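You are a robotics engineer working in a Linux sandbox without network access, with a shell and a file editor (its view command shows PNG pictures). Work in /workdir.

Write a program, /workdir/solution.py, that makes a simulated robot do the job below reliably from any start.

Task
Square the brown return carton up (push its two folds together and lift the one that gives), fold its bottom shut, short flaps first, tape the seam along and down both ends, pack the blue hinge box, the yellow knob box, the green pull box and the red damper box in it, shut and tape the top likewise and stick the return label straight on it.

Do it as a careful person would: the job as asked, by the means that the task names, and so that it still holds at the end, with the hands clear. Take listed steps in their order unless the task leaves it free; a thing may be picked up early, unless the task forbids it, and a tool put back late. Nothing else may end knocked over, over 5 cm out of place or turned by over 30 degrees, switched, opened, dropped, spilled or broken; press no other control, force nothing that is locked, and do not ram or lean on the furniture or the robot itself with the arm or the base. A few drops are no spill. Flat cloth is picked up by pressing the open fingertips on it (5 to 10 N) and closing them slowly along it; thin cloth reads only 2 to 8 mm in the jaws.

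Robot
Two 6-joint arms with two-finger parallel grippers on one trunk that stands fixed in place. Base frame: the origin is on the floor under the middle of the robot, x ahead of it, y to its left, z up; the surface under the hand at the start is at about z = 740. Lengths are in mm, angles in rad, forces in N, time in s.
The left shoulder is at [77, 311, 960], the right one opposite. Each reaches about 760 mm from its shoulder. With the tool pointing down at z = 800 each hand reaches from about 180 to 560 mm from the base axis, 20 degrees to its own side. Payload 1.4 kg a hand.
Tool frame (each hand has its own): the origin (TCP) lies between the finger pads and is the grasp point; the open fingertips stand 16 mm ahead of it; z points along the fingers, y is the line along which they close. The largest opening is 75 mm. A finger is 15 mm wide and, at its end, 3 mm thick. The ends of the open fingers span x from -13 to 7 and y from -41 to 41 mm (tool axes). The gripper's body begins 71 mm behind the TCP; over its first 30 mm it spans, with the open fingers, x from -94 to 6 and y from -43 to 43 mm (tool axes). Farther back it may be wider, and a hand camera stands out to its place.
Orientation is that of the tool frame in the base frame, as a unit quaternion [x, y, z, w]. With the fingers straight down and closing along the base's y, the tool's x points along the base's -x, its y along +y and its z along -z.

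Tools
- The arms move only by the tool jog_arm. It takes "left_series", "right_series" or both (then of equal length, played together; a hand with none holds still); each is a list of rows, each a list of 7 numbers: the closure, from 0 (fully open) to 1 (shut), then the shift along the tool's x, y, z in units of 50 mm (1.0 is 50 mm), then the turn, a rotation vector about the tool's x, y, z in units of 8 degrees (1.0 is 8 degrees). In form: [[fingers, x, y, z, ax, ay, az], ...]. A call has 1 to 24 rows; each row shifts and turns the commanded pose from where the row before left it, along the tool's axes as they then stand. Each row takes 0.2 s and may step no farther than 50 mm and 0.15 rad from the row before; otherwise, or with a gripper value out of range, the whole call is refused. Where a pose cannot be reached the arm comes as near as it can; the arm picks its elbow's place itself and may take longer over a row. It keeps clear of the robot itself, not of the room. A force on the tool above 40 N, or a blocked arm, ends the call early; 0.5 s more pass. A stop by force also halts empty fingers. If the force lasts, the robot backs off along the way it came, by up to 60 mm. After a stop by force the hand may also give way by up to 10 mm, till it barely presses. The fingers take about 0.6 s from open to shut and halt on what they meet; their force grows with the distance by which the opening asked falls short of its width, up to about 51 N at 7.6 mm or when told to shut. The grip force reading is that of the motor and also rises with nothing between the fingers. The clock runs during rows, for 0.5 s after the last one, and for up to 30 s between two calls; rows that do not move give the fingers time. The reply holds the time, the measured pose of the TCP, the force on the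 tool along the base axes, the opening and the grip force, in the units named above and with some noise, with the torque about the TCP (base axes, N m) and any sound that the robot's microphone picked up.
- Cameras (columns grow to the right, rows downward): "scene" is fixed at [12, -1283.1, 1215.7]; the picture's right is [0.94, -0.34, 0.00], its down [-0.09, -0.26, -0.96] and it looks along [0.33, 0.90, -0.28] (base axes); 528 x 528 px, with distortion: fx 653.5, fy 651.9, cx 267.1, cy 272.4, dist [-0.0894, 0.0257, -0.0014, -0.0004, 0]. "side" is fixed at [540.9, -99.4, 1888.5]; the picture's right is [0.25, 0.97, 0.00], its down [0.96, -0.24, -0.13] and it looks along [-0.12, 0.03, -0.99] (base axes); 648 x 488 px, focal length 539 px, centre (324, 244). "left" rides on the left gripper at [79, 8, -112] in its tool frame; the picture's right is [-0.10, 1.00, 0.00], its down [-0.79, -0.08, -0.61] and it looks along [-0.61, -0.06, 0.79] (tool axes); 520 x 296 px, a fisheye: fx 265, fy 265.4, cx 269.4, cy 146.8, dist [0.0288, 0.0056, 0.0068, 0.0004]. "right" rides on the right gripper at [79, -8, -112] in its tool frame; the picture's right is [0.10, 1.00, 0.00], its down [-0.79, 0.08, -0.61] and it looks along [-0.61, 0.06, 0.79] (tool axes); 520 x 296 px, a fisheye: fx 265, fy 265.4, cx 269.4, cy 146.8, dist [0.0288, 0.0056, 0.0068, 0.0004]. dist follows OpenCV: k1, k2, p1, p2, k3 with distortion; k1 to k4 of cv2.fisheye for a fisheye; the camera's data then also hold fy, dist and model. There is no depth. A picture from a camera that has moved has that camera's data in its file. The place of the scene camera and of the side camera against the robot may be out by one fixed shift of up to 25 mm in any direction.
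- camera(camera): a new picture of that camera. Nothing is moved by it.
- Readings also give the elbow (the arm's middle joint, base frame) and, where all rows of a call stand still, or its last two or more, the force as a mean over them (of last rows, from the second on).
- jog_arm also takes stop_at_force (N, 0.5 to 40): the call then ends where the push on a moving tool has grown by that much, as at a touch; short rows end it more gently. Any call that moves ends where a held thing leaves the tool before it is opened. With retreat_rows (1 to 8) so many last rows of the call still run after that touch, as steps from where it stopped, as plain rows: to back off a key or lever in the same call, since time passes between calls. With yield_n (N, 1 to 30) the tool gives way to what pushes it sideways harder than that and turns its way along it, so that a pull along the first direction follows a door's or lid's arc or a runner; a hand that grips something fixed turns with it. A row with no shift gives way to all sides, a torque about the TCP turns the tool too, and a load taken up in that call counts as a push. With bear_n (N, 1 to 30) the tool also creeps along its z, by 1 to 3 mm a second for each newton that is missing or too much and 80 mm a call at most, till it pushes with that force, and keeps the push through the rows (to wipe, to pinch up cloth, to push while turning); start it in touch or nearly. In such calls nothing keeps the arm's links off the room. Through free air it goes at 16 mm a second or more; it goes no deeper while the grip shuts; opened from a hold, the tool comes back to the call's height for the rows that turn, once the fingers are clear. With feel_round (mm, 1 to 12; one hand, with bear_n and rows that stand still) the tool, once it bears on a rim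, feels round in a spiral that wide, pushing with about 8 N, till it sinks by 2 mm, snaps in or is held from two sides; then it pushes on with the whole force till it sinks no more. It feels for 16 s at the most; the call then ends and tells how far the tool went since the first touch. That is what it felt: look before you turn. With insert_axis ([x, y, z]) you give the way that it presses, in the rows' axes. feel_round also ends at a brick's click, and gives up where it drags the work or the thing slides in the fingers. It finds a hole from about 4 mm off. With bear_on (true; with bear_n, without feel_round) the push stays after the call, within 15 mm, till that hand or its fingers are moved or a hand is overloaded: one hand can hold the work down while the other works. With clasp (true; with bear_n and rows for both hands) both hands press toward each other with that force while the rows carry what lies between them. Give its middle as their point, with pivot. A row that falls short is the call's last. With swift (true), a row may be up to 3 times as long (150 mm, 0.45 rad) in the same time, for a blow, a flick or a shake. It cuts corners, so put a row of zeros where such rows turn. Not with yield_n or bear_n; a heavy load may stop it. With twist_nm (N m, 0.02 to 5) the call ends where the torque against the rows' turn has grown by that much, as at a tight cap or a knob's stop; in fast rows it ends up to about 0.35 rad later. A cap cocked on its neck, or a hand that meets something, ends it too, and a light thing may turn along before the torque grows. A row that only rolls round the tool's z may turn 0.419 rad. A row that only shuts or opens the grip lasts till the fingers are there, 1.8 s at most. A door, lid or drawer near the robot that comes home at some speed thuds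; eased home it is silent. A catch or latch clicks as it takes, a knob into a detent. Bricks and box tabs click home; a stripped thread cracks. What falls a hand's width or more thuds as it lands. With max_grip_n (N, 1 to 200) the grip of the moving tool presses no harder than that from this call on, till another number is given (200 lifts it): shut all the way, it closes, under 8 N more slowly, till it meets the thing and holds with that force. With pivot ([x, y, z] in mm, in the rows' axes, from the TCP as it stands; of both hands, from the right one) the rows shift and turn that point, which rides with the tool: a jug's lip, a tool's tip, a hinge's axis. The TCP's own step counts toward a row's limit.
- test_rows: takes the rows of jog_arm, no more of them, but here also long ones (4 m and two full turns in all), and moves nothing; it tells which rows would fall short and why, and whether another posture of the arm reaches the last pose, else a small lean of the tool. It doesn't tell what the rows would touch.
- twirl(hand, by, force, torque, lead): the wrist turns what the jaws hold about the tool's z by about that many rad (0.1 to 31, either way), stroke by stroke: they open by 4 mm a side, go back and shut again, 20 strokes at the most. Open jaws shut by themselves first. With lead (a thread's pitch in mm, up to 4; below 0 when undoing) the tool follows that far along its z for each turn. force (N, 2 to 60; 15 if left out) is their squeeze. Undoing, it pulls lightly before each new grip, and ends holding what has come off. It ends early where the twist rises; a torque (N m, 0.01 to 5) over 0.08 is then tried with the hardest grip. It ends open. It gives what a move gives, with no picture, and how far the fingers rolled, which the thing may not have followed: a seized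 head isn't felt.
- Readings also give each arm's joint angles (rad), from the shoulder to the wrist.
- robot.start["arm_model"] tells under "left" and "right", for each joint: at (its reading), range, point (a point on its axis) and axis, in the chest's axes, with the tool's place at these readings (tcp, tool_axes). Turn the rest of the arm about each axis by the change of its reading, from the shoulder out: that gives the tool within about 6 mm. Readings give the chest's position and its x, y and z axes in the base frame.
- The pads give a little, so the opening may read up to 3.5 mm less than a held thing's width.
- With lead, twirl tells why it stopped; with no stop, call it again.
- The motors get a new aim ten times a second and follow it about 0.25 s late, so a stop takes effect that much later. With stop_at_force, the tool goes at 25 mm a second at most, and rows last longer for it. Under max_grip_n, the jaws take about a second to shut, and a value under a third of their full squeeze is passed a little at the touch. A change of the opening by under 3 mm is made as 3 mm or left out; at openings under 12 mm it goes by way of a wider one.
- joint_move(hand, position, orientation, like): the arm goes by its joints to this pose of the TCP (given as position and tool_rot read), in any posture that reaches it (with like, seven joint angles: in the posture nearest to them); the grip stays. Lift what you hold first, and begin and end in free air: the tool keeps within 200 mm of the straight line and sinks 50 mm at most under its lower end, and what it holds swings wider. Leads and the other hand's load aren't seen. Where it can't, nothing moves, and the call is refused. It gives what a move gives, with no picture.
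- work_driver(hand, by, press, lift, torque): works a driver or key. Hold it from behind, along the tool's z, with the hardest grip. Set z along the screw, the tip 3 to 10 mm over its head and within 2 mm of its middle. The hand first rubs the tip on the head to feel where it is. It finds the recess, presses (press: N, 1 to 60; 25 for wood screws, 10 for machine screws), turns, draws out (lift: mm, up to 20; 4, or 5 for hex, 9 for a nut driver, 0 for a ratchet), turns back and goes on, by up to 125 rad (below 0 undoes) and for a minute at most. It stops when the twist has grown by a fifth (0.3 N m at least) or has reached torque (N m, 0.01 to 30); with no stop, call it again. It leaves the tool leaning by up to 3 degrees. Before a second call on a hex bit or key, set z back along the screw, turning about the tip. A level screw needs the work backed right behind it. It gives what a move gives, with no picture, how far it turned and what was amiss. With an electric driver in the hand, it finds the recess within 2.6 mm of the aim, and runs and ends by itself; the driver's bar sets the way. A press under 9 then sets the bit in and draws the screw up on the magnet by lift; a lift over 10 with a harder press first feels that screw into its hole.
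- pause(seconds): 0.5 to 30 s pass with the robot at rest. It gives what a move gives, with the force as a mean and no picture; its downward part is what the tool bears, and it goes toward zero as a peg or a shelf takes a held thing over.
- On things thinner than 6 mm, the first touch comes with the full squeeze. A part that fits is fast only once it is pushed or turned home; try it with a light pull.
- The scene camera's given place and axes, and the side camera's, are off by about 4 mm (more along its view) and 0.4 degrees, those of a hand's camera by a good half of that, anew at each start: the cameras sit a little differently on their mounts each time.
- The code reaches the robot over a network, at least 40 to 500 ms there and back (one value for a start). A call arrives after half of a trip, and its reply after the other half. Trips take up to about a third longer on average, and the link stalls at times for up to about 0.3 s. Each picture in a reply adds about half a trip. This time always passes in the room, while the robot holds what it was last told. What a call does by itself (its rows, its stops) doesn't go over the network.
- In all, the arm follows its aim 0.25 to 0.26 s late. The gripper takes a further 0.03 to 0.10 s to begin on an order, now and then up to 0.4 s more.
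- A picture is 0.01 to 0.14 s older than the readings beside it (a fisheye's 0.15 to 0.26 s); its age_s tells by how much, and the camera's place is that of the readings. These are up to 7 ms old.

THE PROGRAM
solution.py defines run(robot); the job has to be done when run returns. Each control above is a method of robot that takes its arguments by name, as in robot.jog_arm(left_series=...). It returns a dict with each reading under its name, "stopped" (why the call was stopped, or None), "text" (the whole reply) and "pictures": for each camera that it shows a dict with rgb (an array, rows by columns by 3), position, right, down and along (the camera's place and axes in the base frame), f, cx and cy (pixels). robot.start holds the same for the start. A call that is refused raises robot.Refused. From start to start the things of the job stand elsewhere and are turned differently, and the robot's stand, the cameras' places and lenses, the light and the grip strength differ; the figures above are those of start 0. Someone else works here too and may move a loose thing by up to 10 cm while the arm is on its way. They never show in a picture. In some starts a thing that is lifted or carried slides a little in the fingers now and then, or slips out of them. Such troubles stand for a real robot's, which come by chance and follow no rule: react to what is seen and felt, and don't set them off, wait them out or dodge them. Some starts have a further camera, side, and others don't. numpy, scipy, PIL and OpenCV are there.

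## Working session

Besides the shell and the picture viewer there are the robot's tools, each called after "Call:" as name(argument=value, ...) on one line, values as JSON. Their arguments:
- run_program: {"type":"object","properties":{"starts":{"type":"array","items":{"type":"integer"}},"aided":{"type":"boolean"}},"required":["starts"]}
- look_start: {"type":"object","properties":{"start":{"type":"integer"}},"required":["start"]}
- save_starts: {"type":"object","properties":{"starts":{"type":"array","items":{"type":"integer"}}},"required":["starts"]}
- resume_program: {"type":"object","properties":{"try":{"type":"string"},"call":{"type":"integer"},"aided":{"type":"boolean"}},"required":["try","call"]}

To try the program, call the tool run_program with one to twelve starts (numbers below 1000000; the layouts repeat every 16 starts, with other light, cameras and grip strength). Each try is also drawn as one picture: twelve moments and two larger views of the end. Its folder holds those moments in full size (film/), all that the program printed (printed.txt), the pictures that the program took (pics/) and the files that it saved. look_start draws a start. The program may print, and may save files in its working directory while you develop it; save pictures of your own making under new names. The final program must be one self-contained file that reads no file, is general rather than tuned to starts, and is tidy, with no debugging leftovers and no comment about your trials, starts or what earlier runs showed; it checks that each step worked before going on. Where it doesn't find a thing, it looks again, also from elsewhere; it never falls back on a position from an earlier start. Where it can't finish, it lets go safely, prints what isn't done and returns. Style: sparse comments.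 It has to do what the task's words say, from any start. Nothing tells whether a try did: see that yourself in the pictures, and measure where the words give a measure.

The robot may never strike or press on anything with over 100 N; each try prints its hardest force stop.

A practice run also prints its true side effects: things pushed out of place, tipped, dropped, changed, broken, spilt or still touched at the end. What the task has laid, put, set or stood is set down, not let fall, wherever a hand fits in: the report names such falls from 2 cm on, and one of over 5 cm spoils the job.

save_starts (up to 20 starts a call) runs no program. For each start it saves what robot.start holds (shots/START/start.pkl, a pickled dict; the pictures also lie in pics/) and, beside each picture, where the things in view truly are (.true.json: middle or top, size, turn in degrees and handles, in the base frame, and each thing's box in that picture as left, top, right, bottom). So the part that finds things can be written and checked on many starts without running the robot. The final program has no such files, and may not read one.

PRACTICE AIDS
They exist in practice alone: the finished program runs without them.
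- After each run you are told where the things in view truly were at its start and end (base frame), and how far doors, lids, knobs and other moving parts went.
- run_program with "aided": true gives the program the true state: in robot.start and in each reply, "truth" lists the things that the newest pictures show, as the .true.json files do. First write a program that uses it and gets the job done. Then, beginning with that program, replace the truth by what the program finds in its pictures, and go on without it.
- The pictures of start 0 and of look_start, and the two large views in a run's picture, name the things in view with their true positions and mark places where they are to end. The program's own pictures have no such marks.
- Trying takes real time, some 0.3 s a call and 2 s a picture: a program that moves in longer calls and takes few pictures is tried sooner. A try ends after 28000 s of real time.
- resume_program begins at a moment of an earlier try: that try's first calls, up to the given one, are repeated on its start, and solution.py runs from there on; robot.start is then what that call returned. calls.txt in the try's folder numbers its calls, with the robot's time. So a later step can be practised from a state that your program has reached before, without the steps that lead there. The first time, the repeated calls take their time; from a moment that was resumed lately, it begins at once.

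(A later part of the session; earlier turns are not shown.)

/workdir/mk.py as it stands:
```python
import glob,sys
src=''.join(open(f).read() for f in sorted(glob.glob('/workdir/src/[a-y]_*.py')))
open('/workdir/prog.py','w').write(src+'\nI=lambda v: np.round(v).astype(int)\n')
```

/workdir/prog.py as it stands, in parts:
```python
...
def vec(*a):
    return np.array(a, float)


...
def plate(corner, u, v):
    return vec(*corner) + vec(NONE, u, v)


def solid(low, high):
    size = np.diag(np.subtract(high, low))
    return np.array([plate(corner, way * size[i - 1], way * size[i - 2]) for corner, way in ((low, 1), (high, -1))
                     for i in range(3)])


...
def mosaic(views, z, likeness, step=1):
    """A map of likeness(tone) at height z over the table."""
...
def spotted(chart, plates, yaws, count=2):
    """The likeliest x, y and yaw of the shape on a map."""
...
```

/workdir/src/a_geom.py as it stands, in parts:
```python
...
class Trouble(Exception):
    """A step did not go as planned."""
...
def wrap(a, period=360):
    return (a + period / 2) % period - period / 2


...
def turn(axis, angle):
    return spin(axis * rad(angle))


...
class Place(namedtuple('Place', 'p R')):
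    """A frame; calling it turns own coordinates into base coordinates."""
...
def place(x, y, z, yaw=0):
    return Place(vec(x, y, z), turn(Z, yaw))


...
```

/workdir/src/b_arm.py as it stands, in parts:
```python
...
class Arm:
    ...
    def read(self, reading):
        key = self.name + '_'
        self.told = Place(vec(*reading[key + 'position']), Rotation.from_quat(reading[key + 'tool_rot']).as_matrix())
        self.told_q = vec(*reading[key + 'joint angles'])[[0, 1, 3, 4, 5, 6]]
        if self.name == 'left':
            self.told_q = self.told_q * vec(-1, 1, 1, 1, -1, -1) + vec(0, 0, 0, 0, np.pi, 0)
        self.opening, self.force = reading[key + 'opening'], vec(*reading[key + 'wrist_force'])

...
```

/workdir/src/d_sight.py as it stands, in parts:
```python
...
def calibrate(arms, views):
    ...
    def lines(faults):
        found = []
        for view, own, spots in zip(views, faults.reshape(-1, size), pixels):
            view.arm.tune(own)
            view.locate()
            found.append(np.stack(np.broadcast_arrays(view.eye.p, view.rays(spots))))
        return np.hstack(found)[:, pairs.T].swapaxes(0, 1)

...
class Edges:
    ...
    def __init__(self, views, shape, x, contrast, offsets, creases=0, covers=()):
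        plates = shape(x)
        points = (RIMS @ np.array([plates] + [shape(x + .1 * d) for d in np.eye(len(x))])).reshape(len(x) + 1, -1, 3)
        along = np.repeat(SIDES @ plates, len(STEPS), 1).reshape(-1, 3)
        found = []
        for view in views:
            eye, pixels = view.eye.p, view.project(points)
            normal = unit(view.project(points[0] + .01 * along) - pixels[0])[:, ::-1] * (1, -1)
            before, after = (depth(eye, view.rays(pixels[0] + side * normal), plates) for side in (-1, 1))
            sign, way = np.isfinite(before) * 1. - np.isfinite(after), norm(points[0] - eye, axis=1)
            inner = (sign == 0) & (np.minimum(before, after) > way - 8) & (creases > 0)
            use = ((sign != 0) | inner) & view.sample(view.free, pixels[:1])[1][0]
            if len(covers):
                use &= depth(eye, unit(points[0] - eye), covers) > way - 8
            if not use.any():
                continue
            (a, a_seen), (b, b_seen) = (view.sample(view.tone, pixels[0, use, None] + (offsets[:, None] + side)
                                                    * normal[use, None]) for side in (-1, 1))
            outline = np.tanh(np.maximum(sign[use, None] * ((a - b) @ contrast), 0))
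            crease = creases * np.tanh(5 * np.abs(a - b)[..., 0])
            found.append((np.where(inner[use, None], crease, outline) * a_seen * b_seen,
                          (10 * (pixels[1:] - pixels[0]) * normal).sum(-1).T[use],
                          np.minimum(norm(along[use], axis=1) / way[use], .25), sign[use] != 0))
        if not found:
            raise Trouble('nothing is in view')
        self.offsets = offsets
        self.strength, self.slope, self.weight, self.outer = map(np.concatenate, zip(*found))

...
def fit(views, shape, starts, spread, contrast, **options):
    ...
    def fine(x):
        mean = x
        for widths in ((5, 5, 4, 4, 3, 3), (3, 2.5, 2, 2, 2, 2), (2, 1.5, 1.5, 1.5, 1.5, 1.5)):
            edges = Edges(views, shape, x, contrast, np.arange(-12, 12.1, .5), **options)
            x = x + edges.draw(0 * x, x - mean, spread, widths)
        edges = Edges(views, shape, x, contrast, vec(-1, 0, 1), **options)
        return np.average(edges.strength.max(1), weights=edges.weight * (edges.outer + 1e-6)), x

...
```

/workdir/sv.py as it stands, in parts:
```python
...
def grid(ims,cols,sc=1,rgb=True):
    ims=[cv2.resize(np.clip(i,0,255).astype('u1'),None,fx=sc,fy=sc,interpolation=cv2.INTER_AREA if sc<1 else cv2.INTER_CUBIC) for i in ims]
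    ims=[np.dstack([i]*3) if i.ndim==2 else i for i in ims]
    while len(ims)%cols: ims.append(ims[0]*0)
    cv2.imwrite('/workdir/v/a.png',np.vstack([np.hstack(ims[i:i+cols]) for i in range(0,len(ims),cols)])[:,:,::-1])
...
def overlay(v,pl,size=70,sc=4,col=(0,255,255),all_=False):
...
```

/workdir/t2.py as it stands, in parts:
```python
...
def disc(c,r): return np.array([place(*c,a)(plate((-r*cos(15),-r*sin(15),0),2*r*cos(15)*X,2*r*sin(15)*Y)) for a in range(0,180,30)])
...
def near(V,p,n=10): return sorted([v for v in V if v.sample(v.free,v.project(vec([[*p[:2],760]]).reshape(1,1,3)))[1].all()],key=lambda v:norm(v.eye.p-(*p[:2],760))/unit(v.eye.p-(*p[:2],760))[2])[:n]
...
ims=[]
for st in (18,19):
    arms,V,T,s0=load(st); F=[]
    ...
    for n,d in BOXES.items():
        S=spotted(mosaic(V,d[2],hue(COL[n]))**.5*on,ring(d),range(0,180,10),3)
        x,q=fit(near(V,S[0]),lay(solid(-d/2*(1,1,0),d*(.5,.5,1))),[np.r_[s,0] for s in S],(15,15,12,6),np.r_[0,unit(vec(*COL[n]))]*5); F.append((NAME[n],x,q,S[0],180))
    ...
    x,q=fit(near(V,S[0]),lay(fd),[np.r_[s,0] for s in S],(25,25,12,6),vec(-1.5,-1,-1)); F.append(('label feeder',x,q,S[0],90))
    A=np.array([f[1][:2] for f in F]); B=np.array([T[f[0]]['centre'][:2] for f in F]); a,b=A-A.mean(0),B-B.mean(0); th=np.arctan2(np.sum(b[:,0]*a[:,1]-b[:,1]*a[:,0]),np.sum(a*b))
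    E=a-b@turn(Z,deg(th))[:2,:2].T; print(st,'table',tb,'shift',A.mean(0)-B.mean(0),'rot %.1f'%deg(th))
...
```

View /workdir/v/a.png

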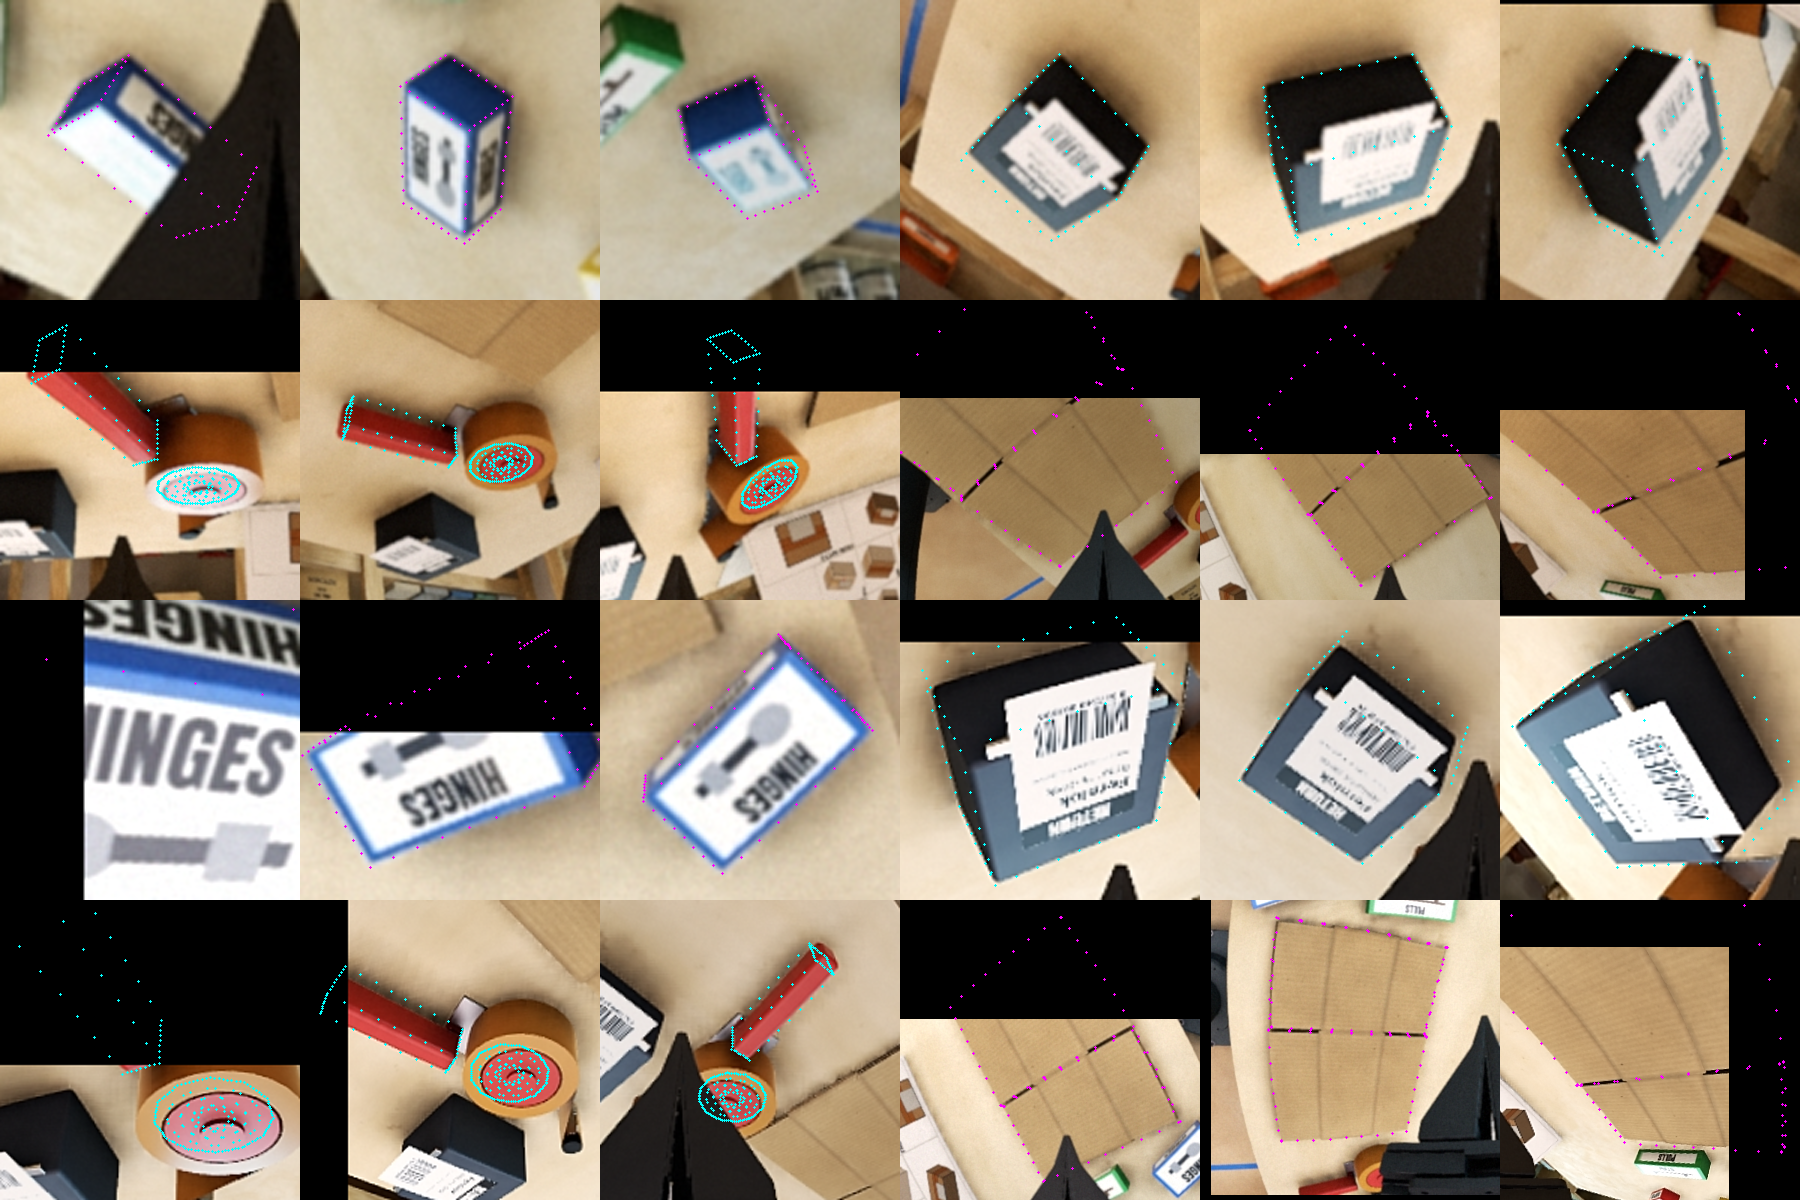

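```bash
cd /workdir; python3 - <<'E'
s=open('/workdir/t.py').read()
s=s.replace("range(0,180,10),3)","range(0,180,15),12)")
s=s[:s.index("    A=np.array")]+'''    F=[F[0]]+F[2:6]
    A=np.array([f[1][:2] for f in F]); B=np.array([T[f[0]]['centre'][:2] for f in F]); a,b=A-A.mean(0),B-B.mean(0); th=deg(np.arctan2(np.sum(b[:,0]*a[:,1]-b[:,1]*a[:,0]),np.sum(a*b)))
    E=a-b@turn(Z,th)[:2,:2].T; dz=np.median([f[1][3] for f in F])
    print(st,'rot %.1f'%th,' | '.join('%s %.1f %.1f y%.1f z%.1f q%.2f'%(f[0][:6],*e,wrap(f[1][2]-T[f[0]]['yaw']-th,f[4]),f[1][3],f[2]) for f,e in zip(F,E)))
    W=Place(np.r_[A.mean(0),dz]-turn(Z,th)@np.r_[B.mean(0),0],turn(Z,th)); at=lambda n:place(*W(*T[n]['centre'][:2],740),T[n]['yaw']+th)
    g=at('red tape gun'); x,q=fit(near(V,g.p),lambda x:g(np.vstack([solid(x[[0,1,2]],x[[3,4,5]]),disc(x[6:9],x[9])])),[(-153,-28,10,-33,-6,48,15,8.5,55,36)],[2]*3+[4]*7,vec(0,3,-3)); R['gun'].append(np.r_[x,q*100])
    g=at('label feeder'); x,q=fit(near(V,g.p),lambda x:g(solid(np.r_[x[:2],0],x[2:])),[(-55,-52,55,57,73)],[6]*5,vec(-1.5,-1,-1)); R['feeder'].append(np.r_[x,q*100])
    g=at('return label'); x,q=fit(near(V,g.p),lambda x:g(plate((x[0],x[1],x[4]),(x[2]-x[0])*X,(x[3]-x[1])*Y+(x[5]-x[4])*Z)[None]),[(-38,-57,38,38,75,75)],[3]*6,vec(2,-1,-2)); R['label'].append(np.r_[x,q*100])
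    white=mosaic(V,20,lambda t:np.exp(-((t-(0,-.05,-.13))**2)@vec(8,200,200)))*on
    S=spotted(white,plate((0,-212,0),120*X,424*Y)[None],range(-20,21,2),1)[0]
    x,q=fit(near(V,S+(30,0,0),14),lambda x:place(*x[:2],740+dz,x[2])(plate((0,-x[3],x[6]),x[4]*X+x[5]*Z,2*x[3]*Y)[None]),[(S[0]+k,*S[1:],212,l,h,3) for k in (0,-20) for l,h in ((130,270),(170,250),(90,290),(200,220))],[20,20,4,8,20,20,3],vec(1,-3,-5)); R['card'].append(np.r_[x,q*100,S])
    ims+=[overlay(v,place(*x[:2],740+dz,x[2])(plate((0,-x[3],x[6]),x[4]*X+x[5]*Z,2*x[3]*Y)[None]),300,.75,(255,0,255)) for v in near(V,S+(30,0,0),4)]
for k,r in R.items(): print(k); print(np.array(r)); print(np.median(r,0))
grid(ims,8)
'''
s=s.replace("for st in","ims=[]; R={k:[] for k in ('gun','feeder','label','card')}\nfor st in")
open('/workdir/t2.py','w').write(s)
E
python3 t2.py
```

```text
Traceback (most recent call last):
  File "/workdir/t2.py", line 26, in <module>
    x,q=fit(near(V,S[0]),lay(solid(-d/2*(1,1,0),d*(.5,.5,1))),[np.r_[s,0] for s in S],(15,15,12,6),np.r_[0,unit(vec(*COL[n]))]*5); F.append((NAME[n],x,q,S[0],180))
        ~~~^^^^^^^^^^^^^^^^^^^^^^^^^^^^^^^^^^^^^^^^^^^^^^^^^^^^^^^^^^^^^^^^^^^^^^^^^^^^^^^^^^^^^^^^^^^^^^^^^^^^^^^^^^^^^^^^^^^^^^
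  File "/workdir/prog.py", line 688, in fit
    best = sorted((rough(vec(*start)) for start in starts), key=lambda found: -found[0])[:3]
           ~~~~~~^^^^^^^^^^^^^^^^^^^^^^^^^^^^^^^^^^^^^^^^^^^^^^^^^^^^^^^^^^^^^^^^^^^^^^^
  File "/workdir/prog.py", line 688, in <genexpr>
    best = sorted((rough(vec(*start)) for start in starts), key=lambda found: -found[0])[:3]
                   ~~~~~^^^^^^^^^^^^^
  File "/workdir/prog.py", line 677, in rough
    scores = Edges(views, shape, start, contrast, np.arange(-50., 51), **options).scores(grid, 5)
             ~~~~~^^^^^^^^^^^^^^^^^^^^^^^^^^^^^^^^^^^^^^^^^^^^^^^^^^^^^^^^^^^^^^^
  File "/workdir/prog.py", line 650, in __init__
    raise Trouble('nothing is in view')
prog.Trouble: nothing is in view
```

View /workdir/v/a.png

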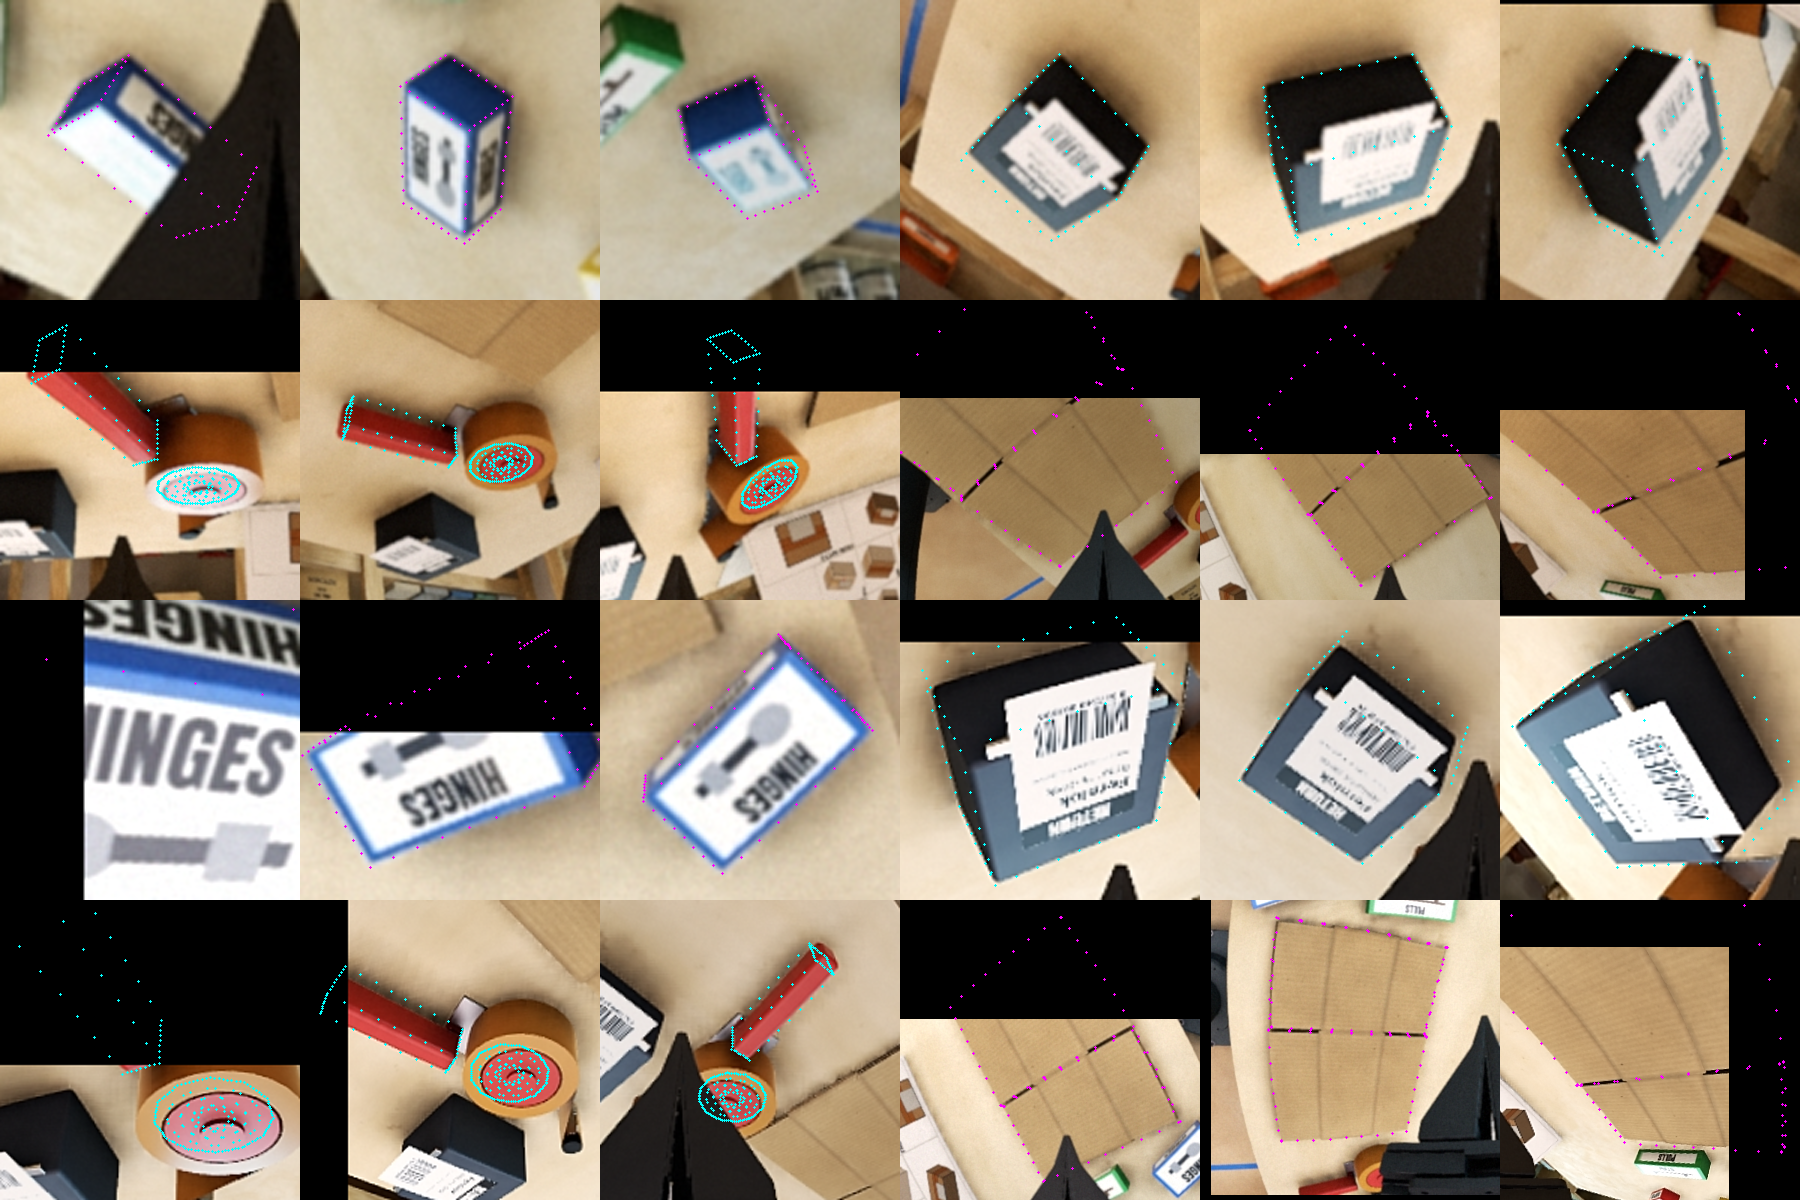

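```bash
cd /workdir; rm v/a.png; python3 - <<'E'
p='src/d_sight.py'; s=open(p).read()
s=s.replace("        found = []\n        for view in views:\n            eye, pixels","        found = [(0 * offsets[None], 0 * x[None], vec(.3), [True])]\n        for view in views:\n            eye, pixels")
s=s.replace("""        if not found:
            raise Trouble('nothing is in view')
""","")
s=s.replace("edges.weight * (edges.outer + 1e-6)","edges.weight * edges.outer")
open(p,'w').write(s)
E
python3 mk.py; python3 t2.py
```

```text
16 rot -0.1 carton -1.0 -0.1 y0.3 z-3.5 q0.56 | green  1.1 0.2 y-0.6 z-4.3 q0.59 | blue h 0.2 -0.3 y-0.0 z-0.9 q0.79 | red da -0.2 -0.6 y-0.1 z-1.8 q0.78 | yellow -0.0 0.8 y0.8 z-4.9 q0.60
17 rot 0.4 carton -1.0 -0.6 y0.1 z-8.6 q0.53 | green  0.7 0.2 y0.2 z-6.8 q0.68 | blue h 0.9 0.1 y-0.0 z-6.2 q0.84 | red da 0.8 -0.5 y-0.6 z-9.5 q0.66 | yellow -1.4 0.7 y-1.6 z-11.0 q0.57
18 rot 0.3 carton -1.3 -1.1 y-0.5 z-8.4 q0.56 | green  2.0 -0.5 y-0.0 z-10.0 q0.52 | blue h -1.3 1.4 y0.6 z-9.5 q0.65 | red da -0.4 -0.4 y0.5 z-5.3 q0.76 | yellow 1.1 0.7 y-0.0 z-8.5 q0.63
19 rot 0.3 carton -1.2 -0.1 y-0.3 z-5.8 q0.59 | green  1.4 0.2 y0.8 z-6.5 q0.64 | blue h 0.2 -0.4 y0.6 z-3.7 q0.85 | red da -0.3 0.4 y1.0 z-6.9 q0.62 | yellow -0.1 -0.1 y-0.0 z-5.4 q0.69
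20 rot 0.4 carton -0.6 -1.0 y-0.3 z-2.3 q0.58 | green  -0.2 0.1 y0.4 z-0.2 q0.76 | blue h 0.4 0.2 y-0.3 z-2.0 q0.89 | red da 0.2 0.7 y0.5 z-2.2 q0.75 | yellow 0.2 -0.0 y-0.7 z-1.3 q0.75
21 rot -0.5 carton -1.1 -0.6 y-0.4 z-5.5 q0.56 | green  1.2 0.5 y-0.0 z-7.1 q0.58 | blue h 0.5 0.5 y-0.2 z-5.7 q0.81 | red da -0.0 -0.6 y-0.3 z-4.0 q0.75 | yellow -0.5 0.2 y1.3 z-2.9 q0.65
22 rot -0.3 carton -0.4 -1.1 y0.4 z-6.7 q0.57 | green  0.1 0.1 y0.5 z-6.1 q0.68 | blue h -0.7 0.1 y0.5 z-7.7 q0.80 | red da 1.2 1.1 y0.4 z-8.1 q0.61 | yellow -0.2 -0.1 y0.2 z-3.9 q0.70
23 rot 0.3 carton 0.0 -0.4 y0.2 z-4.0 q0.53 | green  0.7 -0.3 y0.2 z-5.1 q0.61 | blue h 0.1 -0.3 y0.1 z-0.5 q0.80 | red da -0.2 0.3 y0.5 z-3.6 q0.80 | yellow -0.7 0.7 y1.6 z-0.8 q0.67
gun
[[-149.8  -26.1   16.5  -23.7   -7.7   45.4   36.8    9.8   53.7   36.9   82.8]
 [-150.8  -27.5   14.9  -24.2   -9.5   43.3   36.5    8.9   52.    36.7   75.8]
 [-149.1  -28.8   14.4  -24.4   -8.4   41.7   37.1    8.9   50.7   36.2   76.4]
 [-152.1  -26.5   15.5  -23.9   -8.8   45.    35.8    9.2   53.    37.5   83.1]
 [-153.1  -27.1   15.5  -25.3   -8.4   44.5   34.9    9.2   53.2   37.6   83.9]
 [-149.5  -26.4   14.6  -21.8   -7.7   42.9   38.     9.4   52.1   37.    76.9]
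 [-149.9  -26.7   15.1  -23.2  -10.1   45.1   37.8    9.2   53.2   36.9   83.5]
 [-149.5  -26.8   15.3  -20.9   -8.1   44.3   38.3    9.2   52.7   37.2   84.4]]
[-149.9  -26.7   15.2  -23.8   -8.4   44.4   37.     9.2   52.8   36.9   82.9]
feeder
[[-57.2 -49.1  58.8  57.4  73.6  69.3]
 [-57.5 -50.1  59.   56.   70.7  69.3]
 [-57.3 -49.2  59.3  56.2  69.3  73.6]
 [-57.7 -50.1  60.1  55.2  72.9  76.2]
 [-58.2 -50.1  59.5  56.1  73.2  73.4]
 [-56.4 -48.4  59.7  57.9  73.4  66.8]
 [-57.1 -46.7  59.4  58.6  73.4  71.1]
 [-59.8 -46.8  57.5  59.2  72.4  73.5]]
[-57.4 -49.2  59.4  56.8  73.1  72.3]
label
[[-39.5 -57.5  40.2  38.3  75.9  76.2  74.5]
 [-37.7 -58.3  40.9  37.2  72.8  73.9  74.8]
 [-39.3 -57.2  40.2  39.5  71.2  72.5  68.7]
 [-38.3 -57.9  39.1  36.9  74.5  74.7  74.2]
 [-38.2 -59.6  39.1  35.7  75.7  75.8  81.9]
 [-38.6 -57.3  40.9  38.9  75.2  75.8  77.9]
 [-37.9 -56.2  40.4  38.9  75.2  76.5  77.6]
 [-39.4 -55.6  38.6  39.7  74.   74.9  74.5]]
[-38.5 -57.4  40.2  38.6  74.8  75.3  74.6]
card
[[815.4 -80.7   8.8 208.   84.4 256.3   6.1  30.7 812.  -72.    0. ]
 [796.  124.7   4.6 213.5 123.4 224.6  35.9  50.6 868.  136.    0. ]
 [832.2  95.7   0.6 212.2 159.3 259.1  -1.2  69.2 908.   88.    0. ]
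 [778.1 142.4   0.1 212.4 158.2 259.2  -0.3  65.2 856.  140.    0. ]
 [749.4 205.7   1.7 191.  124.  254.6  12.2  33.6 760.  176.    0. ]
 [753.5 150.1  -1.8 213.  125.3 224.8  37.5  52.5 824.  152.    0. ]
 [787.9  58.1   0.2 212.1 155.7 260.4   0.5  68.1 864.   60.    0. ]
 [672.1  17.    0.4 211.4 155.  260.5   1.2  60.9 648.   16.    0. ]]
[783.  110.2   0.5 212.1 140.2 257.7   3.6  56.7 840.  112.    0. ]
```

View /workdir/v/a.png

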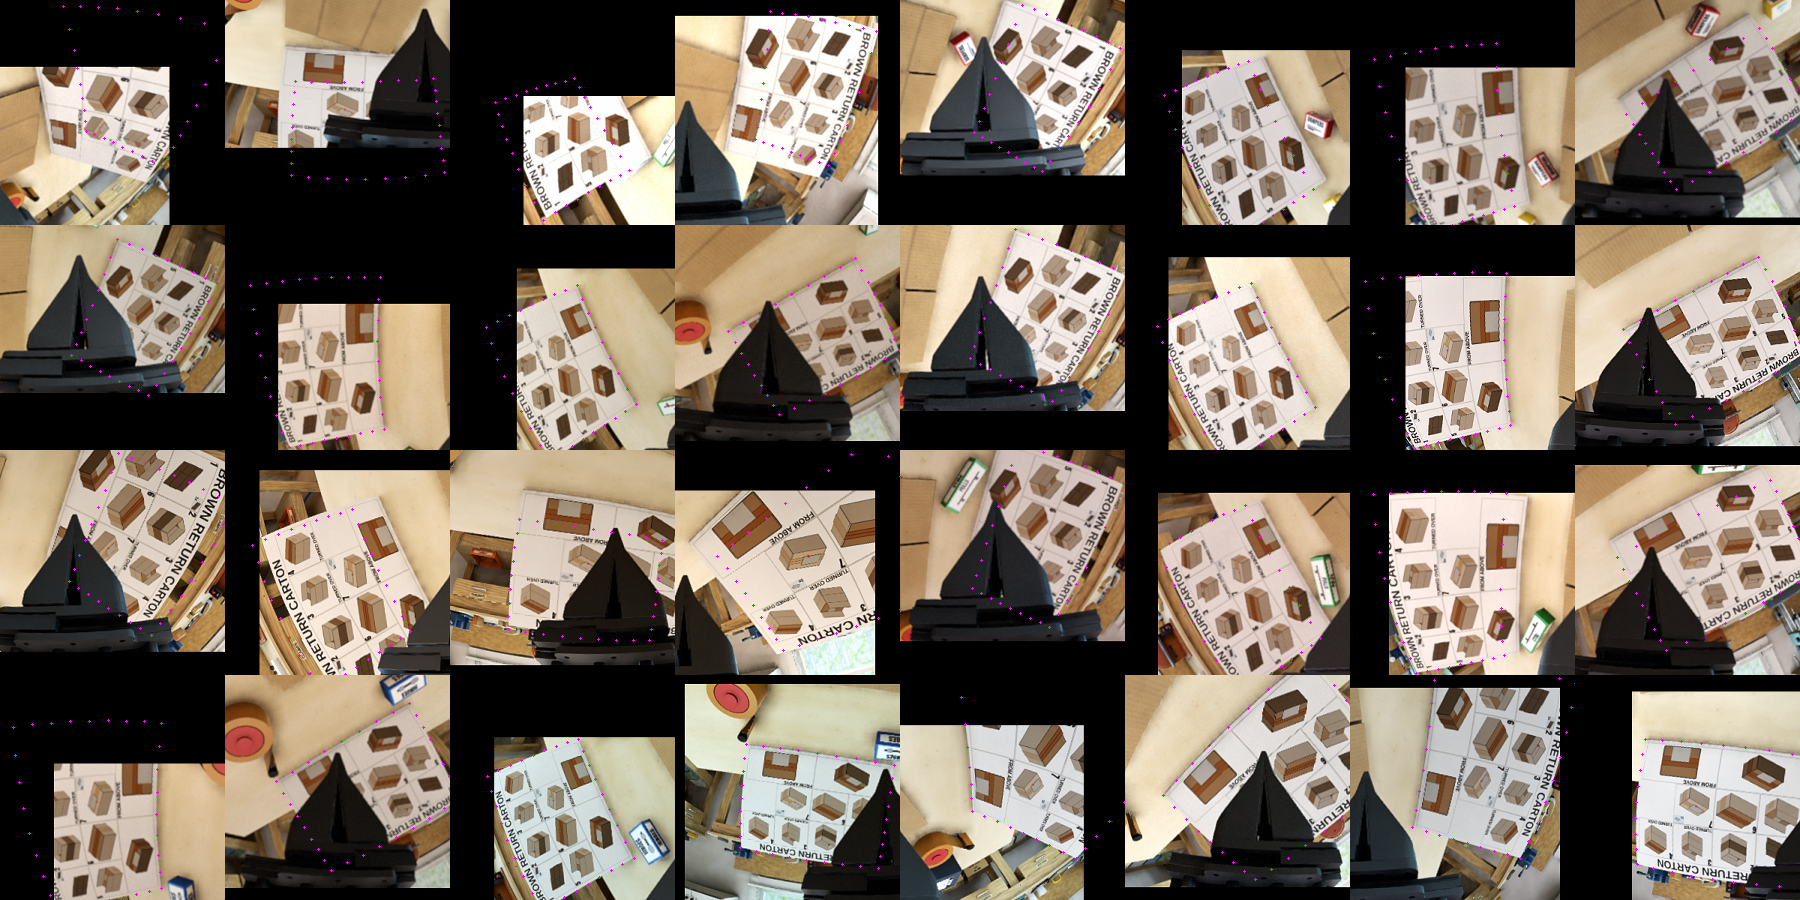

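```bash
cd /workdir; ls; wc -l src/*.py
```

```text
__pycache__
aid.py
cal.py
cal2.py
cal3.py
cal4.py
crop.py
dev.py
dry.py
exp_flip2.py
exp_long.py
exp_over.py
exp_square.py
exp_stand.py
exp_tape1.py
exp_tape2.py
flaplib.py
fliplib.py
fr.py
gunlib.py
lay.py
lib.py
lib0.py
ll
mk.py
mock.py
ov.py
pics
prog.py
runs
sheet.py
shots
solution.py
src
start0
sv.py
t.py
t2.py
t3.py
t4.py
t5.py
tr.py
v
  168 src/a_geom.py
  145 src/b_arm.py
  163 src/c_rig.py
  251 src/d_sight.py
   38 src/e_things.py
   45 src/g_eyes.py
  205 src/h_job.py
  129 src/i_tape.py
  131 src/j_pack.py
 1275 total
```

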